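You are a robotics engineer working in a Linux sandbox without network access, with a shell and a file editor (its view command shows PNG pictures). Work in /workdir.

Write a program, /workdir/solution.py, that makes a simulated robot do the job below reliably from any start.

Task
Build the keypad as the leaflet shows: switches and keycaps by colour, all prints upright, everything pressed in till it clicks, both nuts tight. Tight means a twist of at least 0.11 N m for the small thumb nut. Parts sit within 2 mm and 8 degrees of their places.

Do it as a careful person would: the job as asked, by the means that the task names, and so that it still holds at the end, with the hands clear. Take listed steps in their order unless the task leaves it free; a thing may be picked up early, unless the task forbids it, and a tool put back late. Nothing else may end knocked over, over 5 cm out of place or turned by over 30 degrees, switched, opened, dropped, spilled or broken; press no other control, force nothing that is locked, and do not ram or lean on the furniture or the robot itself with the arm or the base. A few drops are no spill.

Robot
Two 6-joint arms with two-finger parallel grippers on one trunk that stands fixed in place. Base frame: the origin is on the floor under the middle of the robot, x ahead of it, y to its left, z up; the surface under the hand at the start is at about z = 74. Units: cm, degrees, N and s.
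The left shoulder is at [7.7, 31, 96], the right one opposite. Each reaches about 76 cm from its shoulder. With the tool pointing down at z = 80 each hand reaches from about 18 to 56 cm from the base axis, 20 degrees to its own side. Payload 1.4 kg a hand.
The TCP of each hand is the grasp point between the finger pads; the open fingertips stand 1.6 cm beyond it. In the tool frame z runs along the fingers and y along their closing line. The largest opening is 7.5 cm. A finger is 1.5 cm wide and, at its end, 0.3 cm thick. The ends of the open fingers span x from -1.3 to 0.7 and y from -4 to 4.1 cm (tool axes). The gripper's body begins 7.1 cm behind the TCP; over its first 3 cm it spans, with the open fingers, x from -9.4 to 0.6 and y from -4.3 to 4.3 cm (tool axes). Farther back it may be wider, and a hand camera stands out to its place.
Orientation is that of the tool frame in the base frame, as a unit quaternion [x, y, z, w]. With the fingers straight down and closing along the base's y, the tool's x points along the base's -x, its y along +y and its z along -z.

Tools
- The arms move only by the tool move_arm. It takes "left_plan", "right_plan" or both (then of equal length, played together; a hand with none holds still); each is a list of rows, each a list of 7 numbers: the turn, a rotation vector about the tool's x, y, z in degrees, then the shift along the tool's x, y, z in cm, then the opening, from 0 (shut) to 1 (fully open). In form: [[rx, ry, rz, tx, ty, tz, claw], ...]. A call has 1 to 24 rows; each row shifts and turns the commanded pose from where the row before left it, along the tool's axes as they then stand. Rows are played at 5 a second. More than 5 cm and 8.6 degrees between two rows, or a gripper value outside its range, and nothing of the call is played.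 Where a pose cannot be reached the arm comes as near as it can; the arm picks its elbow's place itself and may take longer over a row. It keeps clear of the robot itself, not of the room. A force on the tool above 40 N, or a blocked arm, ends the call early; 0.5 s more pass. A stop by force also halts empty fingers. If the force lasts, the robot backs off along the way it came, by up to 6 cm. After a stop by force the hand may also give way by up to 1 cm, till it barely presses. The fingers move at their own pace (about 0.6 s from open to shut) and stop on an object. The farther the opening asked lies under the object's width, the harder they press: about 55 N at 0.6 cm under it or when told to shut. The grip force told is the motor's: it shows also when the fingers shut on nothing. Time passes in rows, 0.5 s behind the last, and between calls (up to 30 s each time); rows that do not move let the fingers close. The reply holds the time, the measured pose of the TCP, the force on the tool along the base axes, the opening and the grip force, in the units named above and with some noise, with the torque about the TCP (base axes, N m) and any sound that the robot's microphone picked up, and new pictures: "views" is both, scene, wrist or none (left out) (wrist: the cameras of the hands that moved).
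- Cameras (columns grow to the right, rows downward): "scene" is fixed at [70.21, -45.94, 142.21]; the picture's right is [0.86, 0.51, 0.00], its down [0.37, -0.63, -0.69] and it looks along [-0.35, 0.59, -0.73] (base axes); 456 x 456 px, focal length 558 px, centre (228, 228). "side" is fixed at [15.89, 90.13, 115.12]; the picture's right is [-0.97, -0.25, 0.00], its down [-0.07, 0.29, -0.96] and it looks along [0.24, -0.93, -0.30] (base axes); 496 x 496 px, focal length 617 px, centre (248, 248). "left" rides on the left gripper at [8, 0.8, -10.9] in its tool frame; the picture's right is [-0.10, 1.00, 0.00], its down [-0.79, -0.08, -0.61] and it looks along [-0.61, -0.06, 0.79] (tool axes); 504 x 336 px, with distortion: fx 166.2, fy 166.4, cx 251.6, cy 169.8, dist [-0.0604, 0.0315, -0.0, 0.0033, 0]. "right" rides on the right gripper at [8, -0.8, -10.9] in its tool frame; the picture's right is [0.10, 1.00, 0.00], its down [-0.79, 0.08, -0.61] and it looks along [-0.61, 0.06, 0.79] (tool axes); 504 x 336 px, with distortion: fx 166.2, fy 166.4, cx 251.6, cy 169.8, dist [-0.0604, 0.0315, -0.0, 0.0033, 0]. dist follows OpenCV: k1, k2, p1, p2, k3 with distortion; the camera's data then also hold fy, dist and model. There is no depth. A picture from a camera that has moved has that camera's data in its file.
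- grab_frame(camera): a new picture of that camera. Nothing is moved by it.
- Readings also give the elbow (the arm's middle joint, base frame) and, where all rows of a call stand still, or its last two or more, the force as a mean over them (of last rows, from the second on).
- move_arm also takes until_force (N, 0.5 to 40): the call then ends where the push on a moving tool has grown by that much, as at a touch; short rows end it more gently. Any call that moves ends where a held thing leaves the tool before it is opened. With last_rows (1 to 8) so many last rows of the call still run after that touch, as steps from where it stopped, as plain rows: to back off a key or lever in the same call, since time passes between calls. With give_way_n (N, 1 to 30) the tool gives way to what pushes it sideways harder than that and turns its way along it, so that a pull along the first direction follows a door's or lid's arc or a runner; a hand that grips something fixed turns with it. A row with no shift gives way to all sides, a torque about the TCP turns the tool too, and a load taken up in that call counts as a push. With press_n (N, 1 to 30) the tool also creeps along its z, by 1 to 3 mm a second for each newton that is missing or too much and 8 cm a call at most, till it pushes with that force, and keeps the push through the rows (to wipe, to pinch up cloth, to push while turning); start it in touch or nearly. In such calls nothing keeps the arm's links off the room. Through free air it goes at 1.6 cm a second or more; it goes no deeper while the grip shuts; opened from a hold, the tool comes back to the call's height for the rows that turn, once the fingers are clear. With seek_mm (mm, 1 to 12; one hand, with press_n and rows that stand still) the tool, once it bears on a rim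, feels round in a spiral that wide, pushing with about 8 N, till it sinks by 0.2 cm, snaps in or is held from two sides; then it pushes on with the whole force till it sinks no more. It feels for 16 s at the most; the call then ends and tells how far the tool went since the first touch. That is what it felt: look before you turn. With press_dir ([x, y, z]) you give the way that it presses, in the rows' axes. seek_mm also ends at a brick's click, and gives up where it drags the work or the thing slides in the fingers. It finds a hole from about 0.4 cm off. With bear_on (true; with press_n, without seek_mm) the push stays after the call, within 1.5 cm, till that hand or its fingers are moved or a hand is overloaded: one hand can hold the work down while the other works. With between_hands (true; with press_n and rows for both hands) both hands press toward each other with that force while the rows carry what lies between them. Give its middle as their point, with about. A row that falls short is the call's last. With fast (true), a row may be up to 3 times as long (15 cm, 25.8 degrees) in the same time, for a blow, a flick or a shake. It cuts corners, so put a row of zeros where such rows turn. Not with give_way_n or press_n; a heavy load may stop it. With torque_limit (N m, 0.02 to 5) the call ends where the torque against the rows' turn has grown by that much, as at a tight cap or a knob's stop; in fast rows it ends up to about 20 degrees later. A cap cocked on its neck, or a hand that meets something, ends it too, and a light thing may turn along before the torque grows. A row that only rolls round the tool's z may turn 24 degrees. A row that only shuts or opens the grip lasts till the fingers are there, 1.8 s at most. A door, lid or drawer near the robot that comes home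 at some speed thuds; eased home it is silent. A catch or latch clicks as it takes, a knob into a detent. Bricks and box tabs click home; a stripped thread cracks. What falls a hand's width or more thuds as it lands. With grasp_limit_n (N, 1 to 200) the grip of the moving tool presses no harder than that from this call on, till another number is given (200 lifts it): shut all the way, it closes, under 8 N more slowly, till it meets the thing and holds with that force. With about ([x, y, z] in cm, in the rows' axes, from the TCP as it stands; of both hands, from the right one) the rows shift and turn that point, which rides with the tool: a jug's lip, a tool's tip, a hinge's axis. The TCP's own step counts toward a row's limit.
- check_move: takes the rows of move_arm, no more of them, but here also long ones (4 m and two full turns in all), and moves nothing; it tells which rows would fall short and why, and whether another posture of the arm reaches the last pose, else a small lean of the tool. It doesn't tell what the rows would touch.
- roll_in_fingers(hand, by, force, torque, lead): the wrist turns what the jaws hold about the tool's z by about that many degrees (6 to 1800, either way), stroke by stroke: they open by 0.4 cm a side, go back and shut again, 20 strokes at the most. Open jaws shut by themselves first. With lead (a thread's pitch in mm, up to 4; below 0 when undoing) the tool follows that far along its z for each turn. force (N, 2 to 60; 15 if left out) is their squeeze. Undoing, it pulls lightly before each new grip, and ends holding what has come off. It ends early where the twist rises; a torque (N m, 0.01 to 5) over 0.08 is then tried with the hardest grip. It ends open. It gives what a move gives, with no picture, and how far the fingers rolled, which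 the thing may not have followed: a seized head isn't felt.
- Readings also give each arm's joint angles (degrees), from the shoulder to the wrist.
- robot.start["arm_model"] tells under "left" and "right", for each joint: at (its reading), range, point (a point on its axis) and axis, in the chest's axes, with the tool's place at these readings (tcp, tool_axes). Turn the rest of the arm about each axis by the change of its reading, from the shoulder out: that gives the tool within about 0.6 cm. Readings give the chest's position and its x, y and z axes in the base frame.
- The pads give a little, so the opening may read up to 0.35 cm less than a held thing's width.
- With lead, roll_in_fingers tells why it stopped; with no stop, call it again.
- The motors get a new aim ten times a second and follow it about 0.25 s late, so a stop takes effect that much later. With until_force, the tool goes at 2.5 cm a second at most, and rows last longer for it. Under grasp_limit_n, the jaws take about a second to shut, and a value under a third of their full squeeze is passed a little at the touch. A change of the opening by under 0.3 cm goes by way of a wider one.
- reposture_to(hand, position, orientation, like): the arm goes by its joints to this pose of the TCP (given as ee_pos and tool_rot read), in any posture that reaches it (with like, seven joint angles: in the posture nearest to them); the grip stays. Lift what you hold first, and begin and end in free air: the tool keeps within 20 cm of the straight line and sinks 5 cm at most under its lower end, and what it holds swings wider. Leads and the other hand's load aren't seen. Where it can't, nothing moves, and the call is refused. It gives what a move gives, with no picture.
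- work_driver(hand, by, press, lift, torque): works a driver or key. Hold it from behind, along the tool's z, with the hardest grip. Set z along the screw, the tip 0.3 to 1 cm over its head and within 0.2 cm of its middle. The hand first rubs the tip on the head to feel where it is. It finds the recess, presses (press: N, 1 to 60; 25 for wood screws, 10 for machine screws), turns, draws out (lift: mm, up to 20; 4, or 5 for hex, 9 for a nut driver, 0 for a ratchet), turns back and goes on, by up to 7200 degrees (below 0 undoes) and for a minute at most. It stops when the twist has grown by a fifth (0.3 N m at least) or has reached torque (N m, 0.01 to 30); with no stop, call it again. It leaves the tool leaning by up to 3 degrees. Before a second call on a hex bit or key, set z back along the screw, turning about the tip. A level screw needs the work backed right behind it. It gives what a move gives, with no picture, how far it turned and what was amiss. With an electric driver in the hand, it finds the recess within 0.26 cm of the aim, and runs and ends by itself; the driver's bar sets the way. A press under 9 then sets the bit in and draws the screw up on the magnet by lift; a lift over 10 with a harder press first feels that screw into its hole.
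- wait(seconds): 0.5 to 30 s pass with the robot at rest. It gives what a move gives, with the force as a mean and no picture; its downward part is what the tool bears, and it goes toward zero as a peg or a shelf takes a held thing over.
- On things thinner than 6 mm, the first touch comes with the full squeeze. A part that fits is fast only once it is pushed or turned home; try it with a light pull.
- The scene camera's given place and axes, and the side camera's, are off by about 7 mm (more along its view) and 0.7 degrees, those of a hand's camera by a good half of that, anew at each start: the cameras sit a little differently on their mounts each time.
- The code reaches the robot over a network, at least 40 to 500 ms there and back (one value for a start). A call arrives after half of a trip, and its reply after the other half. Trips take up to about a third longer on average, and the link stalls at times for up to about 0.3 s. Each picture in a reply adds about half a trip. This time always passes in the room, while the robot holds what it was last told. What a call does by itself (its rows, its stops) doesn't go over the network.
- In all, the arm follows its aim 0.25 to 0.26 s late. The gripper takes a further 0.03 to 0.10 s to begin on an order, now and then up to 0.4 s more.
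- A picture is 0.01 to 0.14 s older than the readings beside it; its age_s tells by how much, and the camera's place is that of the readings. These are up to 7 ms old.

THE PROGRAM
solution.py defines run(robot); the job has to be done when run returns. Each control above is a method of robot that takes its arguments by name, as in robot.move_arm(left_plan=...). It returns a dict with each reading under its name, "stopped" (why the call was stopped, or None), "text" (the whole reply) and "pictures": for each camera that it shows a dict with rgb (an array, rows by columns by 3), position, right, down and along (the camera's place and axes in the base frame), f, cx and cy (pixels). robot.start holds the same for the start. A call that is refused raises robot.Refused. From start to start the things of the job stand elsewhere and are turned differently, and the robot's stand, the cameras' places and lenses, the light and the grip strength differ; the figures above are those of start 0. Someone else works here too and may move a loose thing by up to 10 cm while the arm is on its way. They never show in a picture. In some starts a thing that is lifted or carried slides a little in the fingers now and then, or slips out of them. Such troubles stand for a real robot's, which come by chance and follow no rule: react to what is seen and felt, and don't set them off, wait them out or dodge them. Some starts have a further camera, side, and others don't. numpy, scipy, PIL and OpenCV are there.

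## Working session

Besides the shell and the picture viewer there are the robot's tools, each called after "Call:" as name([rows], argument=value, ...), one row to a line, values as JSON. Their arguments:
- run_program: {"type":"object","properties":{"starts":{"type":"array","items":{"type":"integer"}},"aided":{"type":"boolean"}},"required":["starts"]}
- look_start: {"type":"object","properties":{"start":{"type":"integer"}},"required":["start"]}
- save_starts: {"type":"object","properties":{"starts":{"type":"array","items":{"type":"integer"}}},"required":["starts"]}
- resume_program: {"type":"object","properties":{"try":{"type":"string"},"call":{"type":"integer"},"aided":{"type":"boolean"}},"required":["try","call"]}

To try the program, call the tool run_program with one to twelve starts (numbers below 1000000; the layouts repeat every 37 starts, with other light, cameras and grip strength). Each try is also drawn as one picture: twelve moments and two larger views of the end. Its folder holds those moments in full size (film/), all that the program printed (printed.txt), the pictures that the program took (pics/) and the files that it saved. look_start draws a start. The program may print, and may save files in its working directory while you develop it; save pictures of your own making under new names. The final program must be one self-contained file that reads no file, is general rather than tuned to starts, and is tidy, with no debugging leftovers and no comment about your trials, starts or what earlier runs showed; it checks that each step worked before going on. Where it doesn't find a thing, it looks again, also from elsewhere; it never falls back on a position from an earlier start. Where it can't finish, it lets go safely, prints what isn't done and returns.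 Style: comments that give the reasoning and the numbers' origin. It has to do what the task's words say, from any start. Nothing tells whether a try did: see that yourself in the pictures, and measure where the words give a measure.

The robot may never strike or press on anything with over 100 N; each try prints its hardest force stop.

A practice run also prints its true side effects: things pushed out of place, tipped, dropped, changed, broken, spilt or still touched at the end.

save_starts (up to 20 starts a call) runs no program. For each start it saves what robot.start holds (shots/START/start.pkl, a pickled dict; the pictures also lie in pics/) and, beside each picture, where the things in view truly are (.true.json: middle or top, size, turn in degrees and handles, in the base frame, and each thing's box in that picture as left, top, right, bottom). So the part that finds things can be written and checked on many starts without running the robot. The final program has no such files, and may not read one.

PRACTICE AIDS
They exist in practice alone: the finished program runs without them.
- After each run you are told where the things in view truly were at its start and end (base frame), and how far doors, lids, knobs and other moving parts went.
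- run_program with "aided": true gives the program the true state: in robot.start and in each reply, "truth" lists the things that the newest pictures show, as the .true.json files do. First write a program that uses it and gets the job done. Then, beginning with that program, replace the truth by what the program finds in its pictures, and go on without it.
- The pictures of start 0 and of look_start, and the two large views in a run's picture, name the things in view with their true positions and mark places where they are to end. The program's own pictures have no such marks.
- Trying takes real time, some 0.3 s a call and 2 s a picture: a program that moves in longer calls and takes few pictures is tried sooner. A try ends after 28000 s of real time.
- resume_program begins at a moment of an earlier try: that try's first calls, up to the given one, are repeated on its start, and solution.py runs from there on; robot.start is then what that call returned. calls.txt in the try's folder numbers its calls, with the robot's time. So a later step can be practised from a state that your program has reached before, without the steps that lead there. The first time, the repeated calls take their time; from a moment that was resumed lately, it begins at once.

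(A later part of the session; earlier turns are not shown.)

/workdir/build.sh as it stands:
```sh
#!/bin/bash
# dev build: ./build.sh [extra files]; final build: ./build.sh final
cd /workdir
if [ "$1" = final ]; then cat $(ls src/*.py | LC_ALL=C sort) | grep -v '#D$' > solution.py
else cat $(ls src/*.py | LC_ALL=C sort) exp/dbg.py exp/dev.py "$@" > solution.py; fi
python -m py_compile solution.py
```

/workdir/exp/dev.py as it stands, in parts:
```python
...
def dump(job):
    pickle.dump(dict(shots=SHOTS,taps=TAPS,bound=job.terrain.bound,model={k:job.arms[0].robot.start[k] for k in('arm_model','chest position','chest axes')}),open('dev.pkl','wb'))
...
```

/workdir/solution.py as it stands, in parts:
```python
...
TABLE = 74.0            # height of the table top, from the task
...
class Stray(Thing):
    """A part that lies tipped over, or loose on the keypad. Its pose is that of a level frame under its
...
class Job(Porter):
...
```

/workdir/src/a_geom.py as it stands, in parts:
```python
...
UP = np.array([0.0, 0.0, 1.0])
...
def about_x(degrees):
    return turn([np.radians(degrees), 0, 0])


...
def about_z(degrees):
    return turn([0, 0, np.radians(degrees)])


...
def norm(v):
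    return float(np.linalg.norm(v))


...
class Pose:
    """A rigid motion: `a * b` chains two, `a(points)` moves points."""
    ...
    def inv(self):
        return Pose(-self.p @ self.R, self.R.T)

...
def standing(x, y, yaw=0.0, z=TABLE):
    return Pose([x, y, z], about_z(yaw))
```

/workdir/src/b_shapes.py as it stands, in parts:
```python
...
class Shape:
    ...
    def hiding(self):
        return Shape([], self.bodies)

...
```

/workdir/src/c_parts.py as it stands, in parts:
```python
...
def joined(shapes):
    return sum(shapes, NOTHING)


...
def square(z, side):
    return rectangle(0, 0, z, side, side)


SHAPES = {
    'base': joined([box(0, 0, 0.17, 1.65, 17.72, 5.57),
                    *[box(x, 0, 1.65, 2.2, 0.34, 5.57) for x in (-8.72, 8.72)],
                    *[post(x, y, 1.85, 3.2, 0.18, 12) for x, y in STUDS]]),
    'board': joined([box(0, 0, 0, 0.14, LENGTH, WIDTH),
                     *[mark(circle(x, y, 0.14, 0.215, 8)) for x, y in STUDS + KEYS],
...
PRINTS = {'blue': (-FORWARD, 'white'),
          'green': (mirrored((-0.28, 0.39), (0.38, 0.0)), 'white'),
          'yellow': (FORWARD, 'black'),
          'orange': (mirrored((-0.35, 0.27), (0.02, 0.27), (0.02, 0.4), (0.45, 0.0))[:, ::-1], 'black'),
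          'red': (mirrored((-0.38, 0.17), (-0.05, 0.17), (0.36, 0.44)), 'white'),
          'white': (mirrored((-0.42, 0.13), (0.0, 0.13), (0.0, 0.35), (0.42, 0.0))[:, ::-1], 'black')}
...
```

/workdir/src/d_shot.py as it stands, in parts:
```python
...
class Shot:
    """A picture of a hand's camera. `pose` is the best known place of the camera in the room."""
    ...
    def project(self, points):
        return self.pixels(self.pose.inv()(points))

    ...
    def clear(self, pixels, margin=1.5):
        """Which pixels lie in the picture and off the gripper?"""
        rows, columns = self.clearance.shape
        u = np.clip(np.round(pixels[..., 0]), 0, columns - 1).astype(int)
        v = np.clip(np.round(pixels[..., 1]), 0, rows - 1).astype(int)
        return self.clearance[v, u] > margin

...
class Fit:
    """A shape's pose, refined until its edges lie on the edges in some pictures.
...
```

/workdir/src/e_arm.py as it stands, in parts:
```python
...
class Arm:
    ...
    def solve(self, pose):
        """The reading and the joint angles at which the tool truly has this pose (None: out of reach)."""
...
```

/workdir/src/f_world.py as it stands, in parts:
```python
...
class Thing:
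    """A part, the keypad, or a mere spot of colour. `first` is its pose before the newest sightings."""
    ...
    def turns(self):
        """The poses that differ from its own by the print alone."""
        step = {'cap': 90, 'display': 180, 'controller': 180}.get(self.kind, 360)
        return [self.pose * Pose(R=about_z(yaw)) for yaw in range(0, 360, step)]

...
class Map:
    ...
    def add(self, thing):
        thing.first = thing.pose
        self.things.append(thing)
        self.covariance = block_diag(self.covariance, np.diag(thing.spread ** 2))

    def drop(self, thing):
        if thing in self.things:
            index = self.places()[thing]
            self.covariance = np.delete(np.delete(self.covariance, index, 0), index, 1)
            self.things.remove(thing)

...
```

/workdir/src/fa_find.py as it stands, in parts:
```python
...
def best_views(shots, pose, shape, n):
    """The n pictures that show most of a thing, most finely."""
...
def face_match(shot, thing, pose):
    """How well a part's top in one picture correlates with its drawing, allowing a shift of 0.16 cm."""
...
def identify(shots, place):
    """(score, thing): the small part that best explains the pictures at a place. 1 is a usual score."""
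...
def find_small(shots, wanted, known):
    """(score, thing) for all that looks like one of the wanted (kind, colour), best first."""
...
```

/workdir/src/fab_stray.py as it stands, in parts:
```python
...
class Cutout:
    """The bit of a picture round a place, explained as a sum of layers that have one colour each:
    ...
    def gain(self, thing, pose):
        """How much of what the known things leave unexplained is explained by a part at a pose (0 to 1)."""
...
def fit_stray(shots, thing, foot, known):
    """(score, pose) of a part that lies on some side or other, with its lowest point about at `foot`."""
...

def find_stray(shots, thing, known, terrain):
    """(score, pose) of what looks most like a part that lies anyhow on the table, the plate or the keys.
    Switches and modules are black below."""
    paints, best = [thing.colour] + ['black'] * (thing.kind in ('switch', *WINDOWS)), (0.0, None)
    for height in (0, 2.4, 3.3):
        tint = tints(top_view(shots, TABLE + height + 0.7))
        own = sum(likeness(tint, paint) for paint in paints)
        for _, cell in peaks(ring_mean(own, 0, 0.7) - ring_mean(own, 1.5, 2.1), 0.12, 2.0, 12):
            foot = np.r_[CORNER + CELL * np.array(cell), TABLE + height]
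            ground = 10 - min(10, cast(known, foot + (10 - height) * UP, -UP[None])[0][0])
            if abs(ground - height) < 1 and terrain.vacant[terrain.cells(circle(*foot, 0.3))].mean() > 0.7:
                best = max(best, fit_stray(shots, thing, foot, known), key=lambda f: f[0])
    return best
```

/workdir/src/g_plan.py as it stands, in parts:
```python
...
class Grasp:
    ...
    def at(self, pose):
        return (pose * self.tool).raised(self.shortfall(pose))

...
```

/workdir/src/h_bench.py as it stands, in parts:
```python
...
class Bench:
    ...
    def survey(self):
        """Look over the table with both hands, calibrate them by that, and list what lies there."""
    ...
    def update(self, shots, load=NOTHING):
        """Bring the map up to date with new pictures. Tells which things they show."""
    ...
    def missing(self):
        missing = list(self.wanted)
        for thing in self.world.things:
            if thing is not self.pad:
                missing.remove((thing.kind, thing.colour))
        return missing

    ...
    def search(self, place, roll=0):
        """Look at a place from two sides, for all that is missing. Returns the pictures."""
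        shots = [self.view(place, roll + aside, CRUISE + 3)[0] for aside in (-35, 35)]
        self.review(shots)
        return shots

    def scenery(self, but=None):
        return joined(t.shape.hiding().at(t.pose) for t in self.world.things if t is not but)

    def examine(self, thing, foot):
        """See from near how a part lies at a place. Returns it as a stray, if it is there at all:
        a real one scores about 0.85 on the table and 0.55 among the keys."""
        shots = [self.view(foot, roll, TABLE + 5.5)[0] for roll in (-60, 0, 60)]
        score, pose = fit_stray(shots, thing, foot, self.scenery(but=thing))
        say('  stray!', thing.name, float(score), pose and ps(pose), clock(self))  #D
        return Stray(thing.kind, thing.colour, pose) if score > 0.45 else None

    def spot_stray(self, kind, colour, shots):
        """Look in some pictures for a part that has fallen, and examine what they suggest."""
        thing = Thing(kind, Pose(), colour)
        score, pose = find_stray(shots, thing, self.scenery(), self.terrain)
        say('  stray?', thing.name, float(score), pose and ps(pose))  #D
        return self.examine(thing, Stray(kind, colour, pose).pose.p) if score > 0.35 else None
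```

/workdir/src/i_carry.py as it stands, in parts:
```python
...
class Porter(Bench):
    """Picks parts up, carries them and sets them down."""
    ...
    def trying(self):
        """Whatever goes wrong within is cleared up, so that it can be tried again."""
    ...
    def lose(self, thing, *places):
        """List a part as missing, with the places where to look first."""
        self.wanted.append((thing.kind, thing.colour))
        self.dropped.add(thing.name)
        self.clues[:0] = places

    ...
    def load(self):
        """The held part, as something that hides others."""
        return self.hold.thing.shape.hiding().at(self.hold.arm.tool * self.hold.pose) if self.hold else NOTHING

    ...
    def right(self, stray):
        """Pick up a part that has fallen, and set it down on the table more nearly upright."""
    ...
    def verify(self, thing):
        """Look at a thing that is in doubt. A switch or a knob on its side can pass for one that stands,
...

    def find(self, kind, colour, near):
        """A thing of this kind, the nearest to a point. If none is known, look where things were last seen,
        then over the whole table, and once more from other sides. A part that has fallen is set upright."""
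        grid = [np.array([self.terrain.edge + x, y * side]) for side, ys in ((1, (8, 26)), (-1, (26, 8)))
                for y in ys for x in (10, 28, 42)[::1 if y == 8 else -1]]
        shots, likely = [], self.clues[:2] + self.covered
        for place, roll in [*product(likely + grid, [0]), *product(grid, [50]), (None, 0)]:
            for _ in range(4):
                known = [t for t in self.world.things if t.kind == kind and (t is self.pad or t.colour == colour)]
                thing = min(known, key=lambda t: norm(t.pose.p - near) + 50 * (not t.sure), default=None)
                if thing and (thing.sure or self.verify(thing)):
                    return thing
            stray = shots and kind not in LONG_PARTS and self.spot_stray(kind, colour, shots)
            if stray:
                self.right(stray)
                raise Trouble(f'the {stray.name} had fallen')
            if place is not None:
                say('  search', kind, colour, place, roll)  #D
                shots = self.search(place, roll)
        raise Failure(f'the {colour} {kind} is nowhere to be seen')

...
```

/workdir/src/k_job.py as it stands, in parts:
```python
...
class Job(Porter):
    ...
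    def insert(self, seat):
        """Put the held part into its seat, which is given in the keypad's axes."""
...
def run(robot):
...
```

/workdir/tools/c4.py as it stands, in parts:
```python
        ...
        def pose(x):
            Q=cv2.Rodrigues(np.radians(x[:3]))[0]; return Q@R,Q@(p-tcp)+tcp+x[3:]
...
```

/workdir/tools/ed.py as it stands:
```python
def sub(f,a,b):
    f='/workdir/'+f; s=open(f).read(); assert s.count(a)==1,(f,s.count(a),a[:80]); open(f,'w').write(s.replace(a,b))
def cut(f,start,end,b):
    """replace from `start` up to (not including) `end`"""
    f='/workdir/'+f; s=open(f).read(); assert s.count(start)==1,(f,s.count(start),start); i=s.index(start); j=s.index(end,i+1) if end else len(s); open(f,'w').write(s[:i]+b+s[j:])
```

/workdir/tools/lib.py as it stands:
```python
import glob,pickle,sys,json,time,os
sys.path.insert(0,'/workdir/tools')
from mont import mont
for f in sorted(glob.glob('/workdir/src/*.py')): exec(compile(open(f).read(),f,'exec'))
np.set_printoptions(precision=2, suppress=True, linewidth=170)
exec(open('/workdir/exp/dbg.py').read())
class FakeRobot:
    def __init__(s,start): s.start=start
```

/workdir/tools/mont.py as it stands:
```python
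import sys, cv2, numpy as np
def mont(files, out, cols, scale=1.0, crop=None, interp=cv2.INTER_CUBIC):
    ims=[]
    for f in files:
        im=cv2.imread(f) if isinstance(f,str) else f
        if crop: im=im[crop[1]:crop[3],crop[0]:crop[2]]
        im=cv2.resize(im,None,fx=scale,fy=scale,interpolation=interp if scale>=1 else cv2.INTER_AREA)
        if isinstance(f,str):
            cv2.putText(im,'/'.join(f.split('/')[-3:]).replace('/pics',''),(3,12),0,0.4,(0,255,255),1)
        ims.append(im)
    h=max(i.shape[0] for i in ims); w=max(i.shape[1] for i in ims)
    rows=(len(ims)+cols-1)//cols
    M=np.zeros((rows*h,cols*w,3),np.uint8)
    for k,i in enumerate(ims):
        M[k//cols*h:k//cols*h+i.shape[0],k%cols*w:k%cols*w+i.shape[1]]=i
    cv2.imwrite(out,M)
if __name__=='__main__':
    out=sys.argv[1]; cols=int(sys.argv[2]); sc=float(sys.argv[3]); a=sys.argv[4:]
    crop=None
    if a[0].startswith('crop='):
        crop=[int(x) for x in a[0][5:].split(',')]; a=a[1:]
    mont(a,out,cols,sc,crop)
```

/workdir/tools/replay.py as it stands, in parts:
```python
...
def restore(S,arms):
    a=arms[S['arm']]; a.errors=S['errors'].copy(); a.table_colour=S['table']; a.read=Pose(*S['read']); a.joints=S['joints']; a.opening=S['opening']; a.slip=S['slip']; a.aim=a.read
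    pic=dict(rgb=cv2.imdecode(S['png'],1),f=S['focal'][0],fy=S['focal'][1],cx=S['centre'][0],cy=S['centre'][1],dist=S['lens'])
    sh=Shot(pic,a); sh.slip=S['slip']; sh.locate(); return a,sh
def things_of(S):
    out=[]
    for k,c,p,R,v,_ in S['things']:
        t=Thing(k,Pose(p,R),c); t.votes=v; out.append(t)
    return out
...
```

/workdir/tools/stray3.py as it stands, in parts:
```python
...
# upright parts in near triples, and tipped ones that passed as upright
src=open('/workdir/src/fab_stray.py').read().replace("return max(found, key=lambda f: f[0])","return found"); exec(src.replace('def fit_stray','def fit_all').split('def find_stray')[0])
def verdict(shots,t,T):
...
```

View /workdir/runs/039_start505855/film.png

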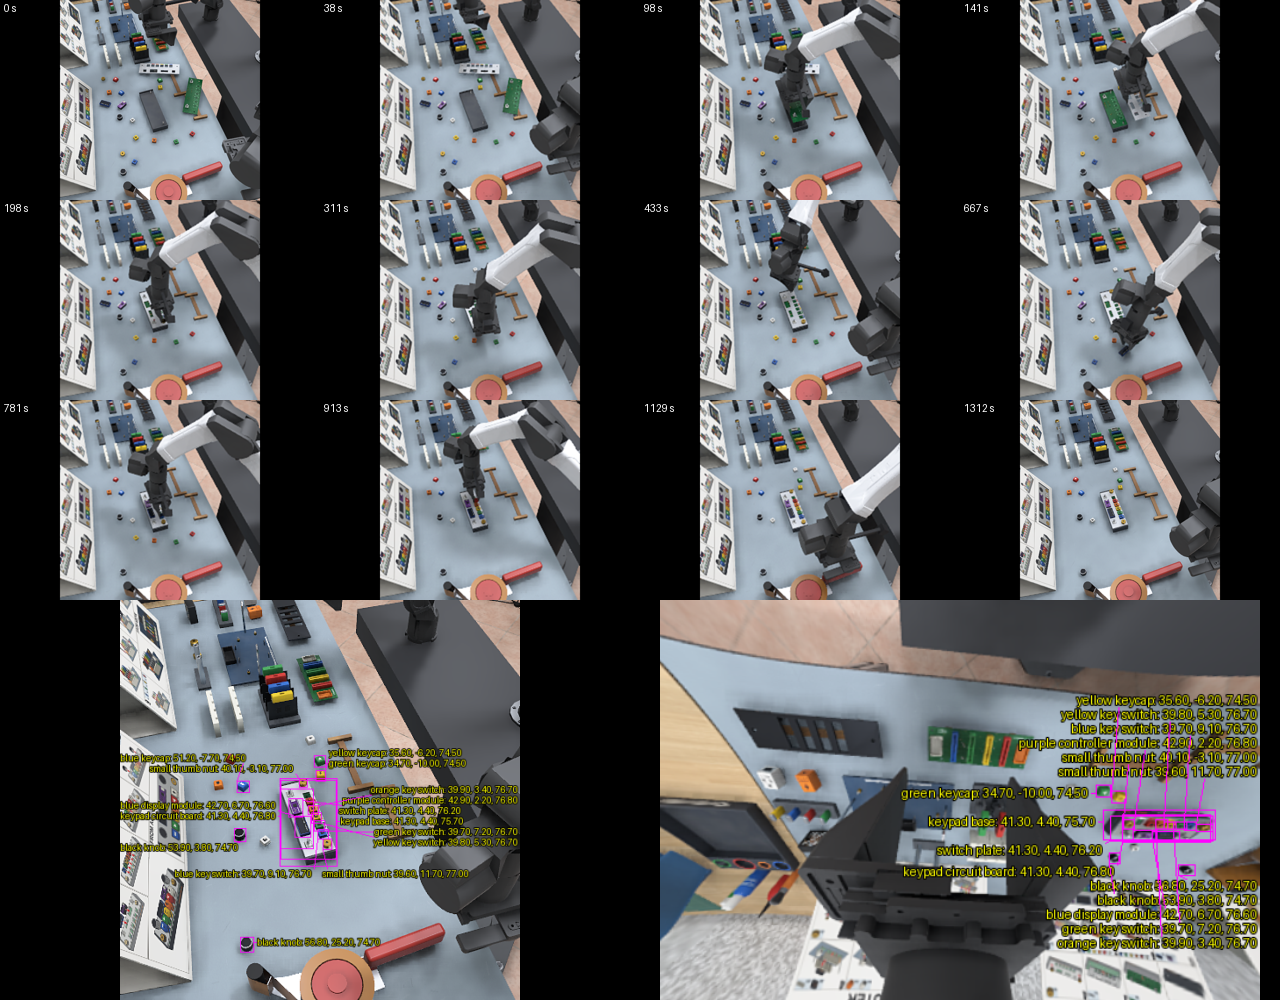

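View /workdir/runs/039_start462731/film.png

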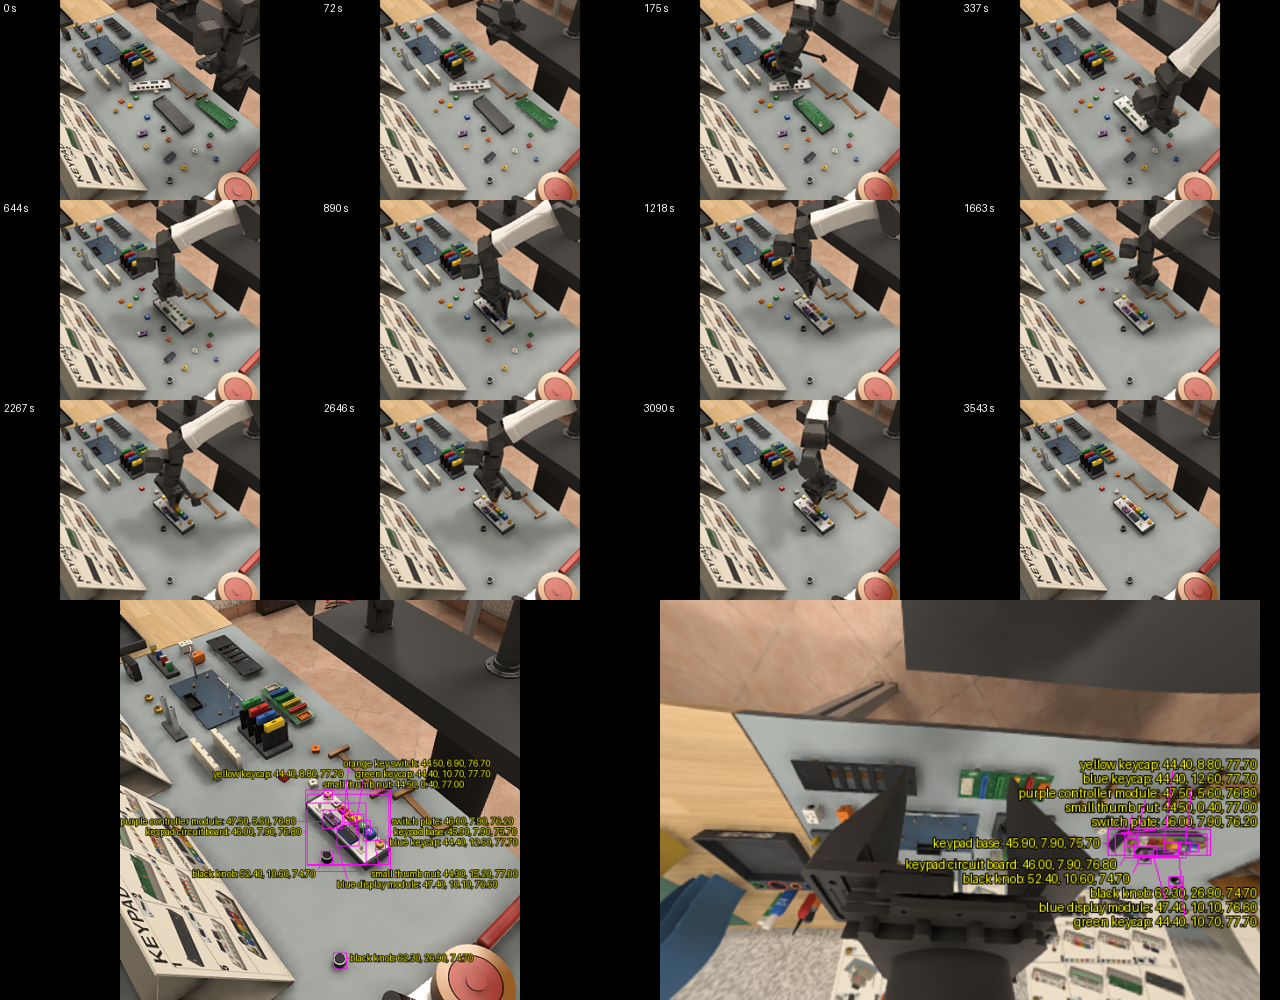

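```bash
cd /workdir/tools; cat > rerun.py <<'EOF'
from lib import *
import types
ST=pickle.load(open('/workdir/shots/0/start.pkl','rb'))
def bench(run):
    s=int(run.split('start')[1]); st=pickle.load(open(f'/workdir/shots/{s%37}/start.pkl','rb'))
    b=Porter(FakeRobot(st)); d=f'/workdir/runs/{run}/pics/'
    names=sorted((f[:-4] for f in os.listdir(d) if f.endswith('png') and not f.startswith('000')),key=lambda f:int(f.split('_')[0]))
    def shot(name,opening=7.5):
        J=json.load(open(d+name+'.json')); a=b.arms[name.endswith('right')]
        U,_,V=np.linalg.svd(np.array([J['right'],J['down'],J['along']]).T)
        a.read=Pose(J['position'],U@V)*a.design.inv(); sl,e=a.slip,a.errors; a.slip,a.errors=np.zeros(6),np.zeros(27)
        j=a.solve(a.read)[1]; a.slip,a.errors=sl,e
        if j is None: return None
        a.joints,a.opening=j,opening
        return Shot({**J,'rgb':cv2.imread(d+name+'.png')[...,::-1]},a)
    it=iter(names); b.park=lambda a:None; b.travel=lambda *a,**k:None
    for a in b.arms: a.shoot=lambda:shot(next(it))
    b.survey()
    return b,names,shot
keep=lambda *a:None
say=lambda *a:print(*a)
clock=lambda *a:''
import lib; lib.keep=keep; lib.say=say; lib.clock=clock
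EOF
cat > /tmp/t5.py <<'EOF'
import sys; sys.path.insert(0,'/workdir/tools')
from rerun import *
b,names,shot=bench('039_start505855')
for t in b.world.things: print(t.name,t.pose.p.round(1),t.sure)
print(b.missing()); print(names[14:])
EOF
timeout 100 python /tmp/t5.py; python - <<'EOF'
import cv2,os,numpy as np
d='/workdir/runs/039_start462731/pics/'
N=sorted((f for f in os.listdir(d) if f.endswith('png')),key=lambda f:int(f.split('_')[0]))
print([n[:-4] for n in N[95:]])
EOF
```

```text
  adopt plate [33.43 -15.50 75.38 yaw -19.3 tilt 2.1]
  adopt board [24.56 1.83 75.45 yaw -117.1 tilt 4.8]
  adopt base [41.36 4.60 74.11 yaw -86.7 tilt 0.2]
  adopt white cap [49.75 6.89 74.00 yaw 31.5 tilt 0.0] 0.6112240953370929
  missing [('switch', 'white')]
plate [ 33.9 -15.1  75.2] True
board [25.1  2.1 75.2] True
base [41.8  4.9 74. ] True
red switch [30.9 18.3 74. ] True
orange switch [44.5 17.3 74. ] True
blue cap [51.6 -7.  74. ] True
green switch [37.4 19.8 74. ] True
red cap [ 52.6 -14.7  74. ] True
orange cap [56.2 -8.5 74. ] True
yellow switch [50.4 14.6 74. ] True
green cap [35.2 -9.5 74. ] True
nut [56.  19.5 74. ] True
controller [52.5 -0.7 74. ] True
knob [54.3  4.6 74. ] True
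blue switch [52.7 23.5 74. ] True
yellow cap [36.1 -5.7 74. ] True
nut [ 57.5 -16.3  74. ] True
display [58.5 -3.  74. ] True
knob [57. 26. 74.] True
white cap [50.2  7.1 74. ] False
[('switch', 'white')]
['049_left', '060_left', '063_left', '079_left', '084_left', '103_left', '107_left', '132_left', '137_left', '142_left', '145_left', '160_left', '236_right', '243_right', '245_right', '270_right', '272_right', '294_left', '360_left', '380_left', '391_left', '402_left', '408_left', '410_left', '434_right', '441_right', '443_right', '466_left', '472_left', '474_left', '494_left', '505_left', '507_left', '523_left', '528_left', '530_left', '545_left', '557_left', '563_left', '565_left', '579_left', '584_left', '586_left', '611_left', '614_left', '618_right', '621_right', '624_right', '628_right', '631_right', '635_left', '638_left', '641_left', '644_left', '647_left', '650_left', '653_left', '656_left', '659_left', '663_left', '666_left', '669_left', '672_left', '675_left', '678_left', '682_right', '685_right', '688_right', '691_right', '694_right', '697_right', '701_right', '704_right', '707_right', '710_right', '713_right', '716_right', '719_right', '722_right', '725_right', '729_left', '732_left', '735_left', '738_left', '742_left', '745_left', '748_left', '751_left', '754_left', '757_left', '760_left', '763_left', '766_left', '769_left', '772_left', '775_left', '778_left', '782_left', '786_right', '789_right', '792_right', '795_right', '798_right', '801_right', '804_right', '807_right', '810_right', '813_right', '816_right', '819_right', '822_right', '826_right', '829_right', '832_right', '835_right', '838_right', '841_right', '844_right', '847_right', '850_right', '853_right', '856_right', '859_right', '862_right', '865_right']
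['852_left', '855_left', '858_left', '862_left', '869_left', '871_left', '888_right', '895_right', '907_left', '917_left', '919_left', '947_left', '953_left', '963_left', '973_left', '975_left', '1004_right', '1020_right', '1022_right', '1051_left', '1063_left', '1087_left', '1091_left', '1094_left', '1097_left', '1100_left', '1103_left', '1107_left', '1113_left', '1115_left', '1138_left', '1140_left', '1164_left', '1166_left', '1211_left', '1220_left', '1222_left', '1247_left', '1249_left', '1285_left', '1287_left', '1323_left', '1329_left', '1331_left', '1355_left', '1357_left', '1384_left', '1386_left', '1419_left', '1425_left', '1427_left', '1452_left', '1454_left', '1485_left', '1488_left', '1530_left', '1538_left', '1540_left', '1563_left', '1566_left', '1593_left', '1595_left', '1635_left', '1641_left', '1654_right', '1663_right', '1665_right', '1688_right', '1690_right', '1715_right', '1717_right', '1750_right', '1760_right', '1762_right', '1785_right', '1787_right', '1818_right', '1820_right', '1869_right', '1880_right', '1882_right', '1905_right', '1907_right', '1937_right', '1939_right', '1983_right', '1993_right', '1995_right', '2018_right', '2020_right', '2050_right', '2052_right']
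```

```bash
cd /workdir/tools; cat > /tmp/t6.py <<'EOF'
import sys; sys.path.insert(0,'/workdir/tools')
from rerun import *
import lib
b,names,shot=bench('039_start505855'); lib.say=lambda *a:None
twin=[t for t in b.world.things if t.name=='white cap'][0]; p=twin.pose.p.copy()
for t in list(b.world.things):
    if t.kind in ('board','plate','nut','display','controller','switch'): b.world.drop(t)
N=names[names.index('611_left'):]
for n1,n2 in list(zip(N[::2],N[1::2]))[:22]:
    S=[shot(n1),shot(n2)]
    if None in S: continue
    b.update(S)
    d=min(norm(s.pose.p-twin.pose.p) for s in S)
    if d<33:
        sc,t=identify(S,twin.pose.p) if best_views(S,twin.pose,SHAPES['cap'],3) else (0,None); print(n1,round(d),round(sc,2),t and t.name,twin.pose.p.round(1))
EOF
timeout 100 python /tmp/t6.py 2>&1 | tail -20; python - <<'EOF'
import cv2,numpy as np
d='/workdir/runs/039_start462731/pics/'
N=['1051_left','1063_left','1087_left','1091_left','1097_left','1107_left','1113_left','1115_left','1138_left','1211_left','1220_left','1222_left','1654_right','1663_right','1665_right']
ims=[]
for n in N:
    im=cv2.resize(cv2.imread(d+n+'.png')[70:210,182:322],None,fx=2.2,fy=2.2,interpolation=cv2.INTER_CUBIC); cv2.putText(im,n,(3,16),0,0.55,(0,0,255),2); ims.append(im)
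cv2.imwrite('/tmp/show.png',np.vstack([np.hstack(ims[i:i+5]) for i in range(0,15,5)]))
EOF
```

```text
  adopt plate [33.43 -15.50 75.38 yaw -19.3 tilt 2.1]
  adopt board [24.56 1.83 75.45 yaw -117.1 tilt 4.8]
  adopt base [41.36 4.60 74.11 yaw -86.7 tilt 0.2]
  adopt white cap [49.75 6.89 74.00 yaw 31.5 tilt 0.0] 0.6112240953370929
  missing [('switch', 'white')]
611_left 31 1.34 white switch [50.2  7.1 74. ]
638_left 27 0.72 white cap [50.1  7.  74. ]
644_left 27 0.6 white cap [50.1  7.  74. ]
656_left 21 1.36 white switch [50.1  7.  74. ]
663_left 26 1.25 white switch [50.  7. 74.]
669_left 33 1.13 white switch [50.  7. 74.]
713_right 31 1.06 white switch [50.  7. 74.]
719_right 27 0.0 None [50.  7. 74.]
745_left 25 0.72 white cap [50.  7. 74.]
```

View /tmp/show.png

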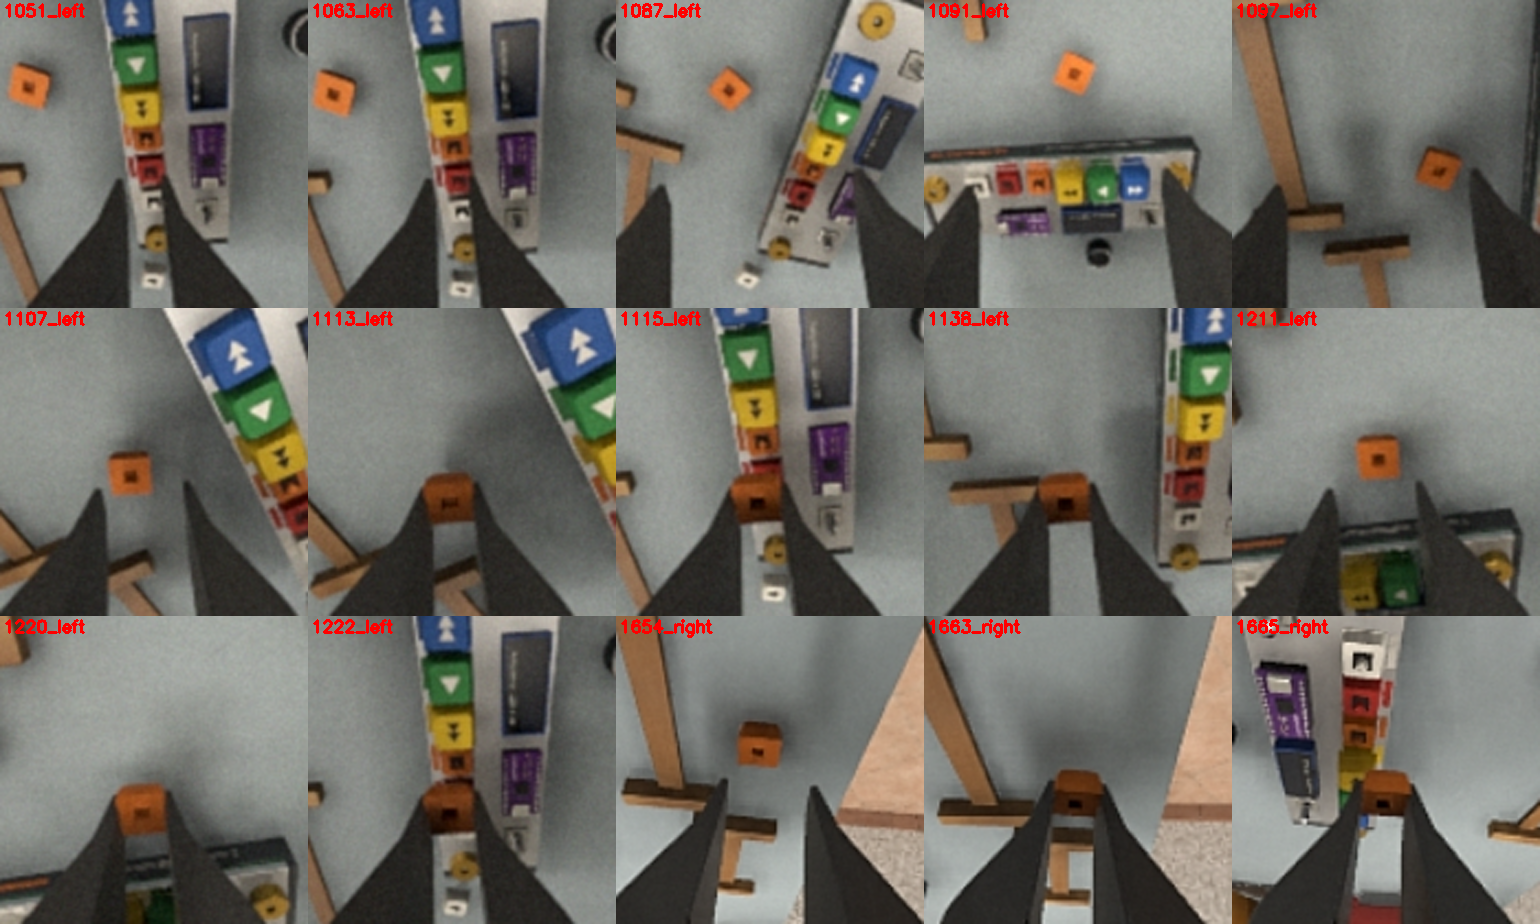

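```bash
cd /workdir/tools; cat > /tmp/t7.py <<'EOF'
import sys; sys.path.insert(0,'/workdir/tools')
from rerun import *
import lib
from replay import load,restore,things_of
def scores(shots,colour,p):
    out=[]
    t=Thing('cap',Pose(),colour)
    fit=max((Fit(shots,t.shape,Pose(p,about_z(y)),[1e-3,1e-3,0.3,0.4,0.4,0.03],4.5) for y in (0,30,60)),key=lambda f:f.count)
    t.pose=standing(*fit.pose.p[:2],fit.pose.yaw)
    def m(poses): return max(np.mean([x for s in shots for x in [face_match(s,t,q)] if x is not None] or [0]) for q in poses)
    a=m(t.turns()); keep=PRINTS[colour]; PRINTS[colour]=(square(0,0.5)[:,:2],'black'); c=m([t.pose]); PRINTS[colour]=keep
    return round(a,2),round(c,2)
lib.say=lambda *a:None
b,names,shot=bench('039_start462731')
for t in list(b.world.things):
    if t is not b.pad: b.world.drop(t)
S=[shot(n) for n in ('1087_left','1091_left')]
F=find_small(S,[('cap','orange')],b.world.things); print([(round(s,2),t.name,t.pose.p) for s,t in F]); t=F[0][1]; b.world.add(t); b.world.drop(b.pad)
print('pair',scores(S,'orange',t.pose.p))
for grp in (['1094_left'],['1097_left','1100_left','1103_left'],['1097_left'],['1100_left'],['1103_left']):
    S=[shot(n) for n in grp]; b.update(S); sc,pose=fit_stray(S,t,t.pose.p,b.pad.shape.hiding().at(b.pad.pose))
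    print(grp,scores(S,'orange',t.pose.p),'stray',round(sc,2),pose and round(pose.tilt),identify(S,t.pose.p)[0])
S=[shot('1107_left',3.2)]; b.update(S); print('hover',scores(S,'orange',t.pose.p),identify(S,t.pose.p)[0])
D,arms=load('038_start1037')
for lo,hi,p in ((1349,1355,[43.3,19.5,74.]),(1066,1066,[42.97,-13.99,74]),(1089,1089,[42.85,-16.22,74.]),(1057,1060,[42.97,-13.99,74])):
    print('white back',scores([restore(S,arms)[1] for S in D['shots'] if lo<=S['n']<=hi],'white',np.array(p)))
res={}
for run in ['038_start10%d'%k for k in (38,39,40,41,42,44,45,47,48)]:
    D,arms=load(run)
    for S in D['shots'][14:]:
        rp=np.array(S['read'][0])
        if S['hold'] or rp[2]>80: continue
        for t in things_of(S):
            if t.kind=='cap' and norm(t.pose.p[:2]-rp[:2])<2: res.setdefault(t.colour,[]).append(tuple(map(float,scores([restore(S,arms)[1]],t.colour,t.pose.p))))
for k,v in res.items(): print(k,sorted(v,key=lambda x:x[0]-x[1])[:7],len(v))
EOF
timeout 100 python /tmp/t7.py 2>&1 | sed 's/np.float64//g' | tail -24
```

```text
[((0.75), 'orange cap', array([38.98, 10.08, 74.  ])), ((0.11), 'orange cap', array([34.29, -4.84, 74.  ]))]
pair ((0.95), (0.97))
['1094_left'] ((0.97), (0.98)) stray 0.93 176 0.9963378966362639
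['1097_left', '1100_left', '1103_left'] ((0.62), (0.6)) stray 0.84 3 0.6325256010644477
['1097_left'] ((0.91), (0.94)) stray 0.91 176 1.006100144745274
['1100_left'] ((0.91), (0.94)) stray 0.89 76 0.8476919871716461
['1103_left'] ((0.93), (0.97)) stray 0.9 176 0.9936112487180666
hover ((0.93), (0.95)) 0.8572845592756163
white back ((0.8), (0.81))
white back ((0.48), (0.34))
white back ((0.9), (0.93))
white back ((0.76), (0.73))
orange [(0.98, 0.98), (0.98, 0.98), (0.97, 0.97), (0.98, 0.97), (0.92, 0.91), (0.97, 0.96), (0.97, 0.95)] 11
blue [(0.95, -0.27), (0.97, -0.32), (0.98, -0.31), (0.96, -0.39), (0.95, -0.42), (0.98, -0.39), (0.98, -0.41)] 14
green [(0.98, -0.32), (0.97, -0.35), (0.98, -0.36), (0.97, -0.37), (0.98, -0.38), (0.98, -0.38), (0.99, -0.45)] 9
yellow [(0.96, 0.87), (0.93, 0.8), (0.95, 0.79), (0.9, 0.74), (0.93, 0.77), (0.89, 0.72), (0.93, 0.76)] 11
red [(0.96, -0.35), (0.96, -0.37), (0.97, -0.41), (0.99, -0.41), (0.97, -0.46), (0.99, -0.44), (0.98, -0.47)] 10
white [(0.94, 0.9), (0.97, 0.93), (0.98, 0.93), (0.95, 0.9), (0.93, 0.88), (0.96, 0.89), (0.95, 0.88)] 11
```

```bash
cd /workdir/tools; cat > /tmp/t8.py <<'EOF'
import sys; sys.path.insert(0,'/workdir/tools')
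from rerun import *
import lib
from replay import load,restore,things_of
def lead(shot,thing,known):
    p=thing.pose.p
    cut=Cutout(shot,p+0.7*UP,2.2,known)
    flipped=thing.pose*Pose([0,0,1.07],about_x(180))
    out=[]
    for pose in (thing.upright,flipped):
        best=0
        for turn_ in ((0,90,180,270) if pose is not flipped else (0,)):
            f=Fit([shot],thing.shape,pose*Pose(R=about_z(turn_)),[0.01,0.01,0.2,0.4,0.4,0.05],4.5)
            best=max(best,cut.gain(thing,f.pose)*f.share**0.5)
        out.append(best)
    return round(float(out[1]-out[0]),2)
lib.say=lambda *a:None
b,names,shot=bench('039_start462731')
for t in list(b.world.things):
    if t is not b.pad: b.world.drop(t)
S=[shot(n) for n in ('1087_left','1091_left')]
F=find_small(S,[('cap','orange')],b.world.things); t=F[0][1]; b.world.add(t); b.world.drop(b.pad)
K=b.pad.shape.hiding().at(b.pad.pose)
r=[]
for n,o in [('1087_left',7.5),('1091_left',7.5),('1094_left',7.5),('1097_left',7.5),('1100_left',7.5),('1103_left',7.5),('1107_left',3.2)]:
    S=[shot(n,o)]; b.update(S); r.append(lead(S[0],t,K))
print('orange back',r)
D,arms=load('038_start1037'); r=[]
for S in D['shots']:
    if S['n']>1058 and not S['hold']:
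        T=things_of(S)
        for t in T:
            if t.name=='white cap':
                sh=restore(S,arms)[1]
                if norm(sh.pose.p-t.pose.p)<25 and sh.clear(sh.project(t.pose.p+UP),8): r.append((S['n'],lead(sh,t,joined(o.shape.hiding().at(o.pose) for o in T if o is not t))))
print('white back',r)
res={}
for run in ['038_start10%d'%k for k in (38,39,40,41,42,44,45,47,48)]:
    D,arms=load(run)
    for S in D['shots'][14:]:
        rp=np.array(S['read'][0]); T=things_of(S)
        if S['hold'] or rp[2]>84: continue
        for t in T:
            if t.kind=='cap' and norm(t.pose.p[:2]-rp[:2])<6:
                sh=restore(S,arms)[1]
                if sh.clear(sh.project(t.pose.p+UP),8): res.setdefault(t.colour,[]).append(lead(sh,t,joined(o.shape.hiding().at(o.pose) for o in T if o is not t)))
for k,v in res.items(): print(k,len(v),sorted(v)[::-1][:8],np.median(v))
EOF
timeout 100 python /tmp/t8.py 2>&1 | sed 's/np.float64//g' | tail -12
```

```text
orange back [-0.01, 0.06, 0.04, 0.0, -0.12, 0.05, 0.12]
white back [(1066, 0.27), (1084, 0.05), (1089, 0.04), (1186, 0.02), (1287, 0.23), (1305, 0.34), (1318, 0.31), (1336, 0.01), (1340, 0.06)]
orange 28 [0.04, -0.01, -0.03, -0.04, -0.05, -0.05, -0.07, -0.08] -0.12
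yellow 26 [0.02, 0.0, -0.04, -0.04, -0.05, -0.05, -0.06, -0.06] -0.095
blue 18 [-0.03, -0.03, -0.04, -0.06, -0.09, -0.09, -0.1, -0.12] -0.125
green 18 [-0.03, -0.05, -0.05, -0.07, -0.07, -0.07, -0.08, -0.09] -0.095
red 23 [-0.04, -0.06, -0.06, -0.06, -0.07, -0.09, -0.09, -0.09] -0.11
white 15 [-0.06, -0.06, -0.07, -0.09, -0.12, -0.14, -0.14, -0.14] -0.14
```

```bash
cd /workdir; cat > /tmp/e6.py <<'EOF'
import sys; sys.path.insert(0,'tools')
from ed import *
sub('src/fab_stray.py','''def find_stray(shots, thing, known, terrain):''','''def turned_over(shots, cap, pose, known):
    """The pose of a cap that seems to stand, turned over if it lies on its back. The two outlines differ by
    less than the cameras' places are known, so each picture is fitted by itself. The back then scores
    about 0.04 more than the print if it is up, and 0.1 less if not."""
    guesses, leads = [pose * Pose([0, 0, 1.07], about_x(180)), *[pose * Pose(R=about_z(90 * k)) for k in range(4)]], []
    for shot in shots:
        if shot.clear(shot.project(pose.p + UP), 8):
            cutout = Cutout(shot, pose.p + 0.7 * UP, 2.2, known)
            fits = [Fit([shot], cap.shape, guess, [0.01, 0.01, 0.2, 0.4, 0.4, 0.05], 4.5) for guess in guesses]
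            back, *prints = [cutout.gain(cap, fit.pose) * fit.share ** 0.5 for fit in fits]
            leads.append(back - max(prints))
    say('  leads', np.round(leads, 2))  #D
    return guesses[0] if leads and np.median(leads) > -0.02 else pose


def find_stray(shots, thing, known, terrain):''')
sub('src/h_bench.py','''        score, pose = fit_stray(shots, thing, foot, self.scenery(but=thing))
''','''        known = self.scenery(but=thing)
        score, pose = fit_stray(shots, thing, foot, known)
        if thing.kind == 'cap' and pose and pose.tilt < 30 and pose.p[2] < TABLE + 0.5:
            pose = turned_over(shots, thing, standing(*pose.p[:2], pose.yaw), known)
''')
sub('src/i_carry.py','''        self.wanted.append((thing.kind, thing.colour))
        self.world.add(thing)
''','''        if thing.kind == 'cap' and thing.name in self.dropped:
            thing.sure = False      # it may be on its back, which is worth another look before each try
        self.wanted.append((thing.kind, thing.colour))
        self.world.add(thing)
''')
sub('src/i_carry.py','''    def find(self, kind, colour, near):''','''    def forget_twin(self, kind, colour):
        """From afar a switch and the cap of its colour can pass for each other. So while one of them
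        is missing, the other has to be found anew, unless it is beyond doubt."""
        for thing in list(self.world.things):
            if {thing.kind, kind} == {'switch', 'cap'} and thing.colour == colour and not thing.sure \\
                    and (kind, colour) in self.missing():
                self.world.drop(thing)
                self.clues.insert(0, thing.pose.p)

    def find(self, kind, colour, near):''')
sub('src/i_carry.py','''        shots, likely = [], self.clues''','''        self.forget_twin(kind, colour)
        shots, likely = [], self.clues''')
sub('src/i_carry.py','''                shots = self.search(place, roll)
''','''                self.forget_twin(kind, colour)
                shots = self.search(place, roll)
''')
EOF
python /tmp/e6.py; cat > exp/scn_back.py <<'EOF'
LIMIT=760
def tell(job,name):
    T=job.arms[0].robot.truth or []; r=[(t['name'],t['centre'],t['tilt']) for t in T if name in t['name']]; say('TRUE',r); print('  true',r)
def invert(s): return Stray(s.kind,s.colour,s.pose*s.lie*Pose([0,0,1.07],about_x(180)))
def get(job,kind,colour):
    for _ in range(6):
        with job.trying():
            t=job.find(kind,colour,job.pad.pose.p); print('found',t.name,t.pose.p.round(1),clock(job)); return t
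def build(job):
    job.survey(); print('missing',job.missing(),[t.name for t in job.world.things if not t.sure])
    if START==505855:
        get(job,'switch','white'); get(job,'cap','white')
    colour={505855:'yellow',462731:'orange',783610:'orange',65488:'green',296868:'white'}[START]
    t=get(job,'cap',colour); job.dropped.add(t.name); job.verify(t); print('upright cap passed')
    job.world.drop(t); job.right(invert(Stray('cap',colour,t.pose)))
    s=job.examine(Thing('cap',Pose(),colour),np.r_[job.clues[0][:2],TABLE]) or job.spot_stray('cap',colour,job.search(job.clues[0]))
    print('after first turn',s and round(s.lie.tilt)); tell(job,colour+' keycap')
    if s and 60<s.lie.tilt<125: job.right(invert(s))
    job.view(job.clues[0]); tell(job,colour+' keycap')
    t=get(job,'cap',colour); job.view(t.pose.p); tell(job,colour+' keycap')
Job.build=build
wrap_up=lambda job:dump(job)
EOF
./build.sh; cp solution.py /tmp/dev_plain.py; ./build.sh exp/scn_back.py; cd tools; timeout 60 python - <<'EOF' 2>&1 | tail -4
from rerun import *
import lib
b,names,shot=bench('039_start462731')
for t in list(b.world.things): b.world.drop(t)
S=[shot(n) for n in ('1087_left','1091_left')]
t=find_small(S,[('cap','orange')],[b.pad])[0][1]; b.world.add(t)
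it=iter(['1097_left','1100_left','1103_left'])
def view(*a,**k):
    s=shot(next(it)); b.update([s]); return s,True
b.view=view; s=b.examine(t,t.pose.p); print(s and s.lie.tilt)
EOF
```

```text
  adopt knob [62.00 27.66 74.00 yaw -0.0 tilt 0.0] 0.6070804289409093
  missing [('cap', 'red')]
  stray! orange cap 0.871920492322102 [38.74 10.08 74.94 yaw 58.9 tilt 170.1] 
170.09604146968363
```

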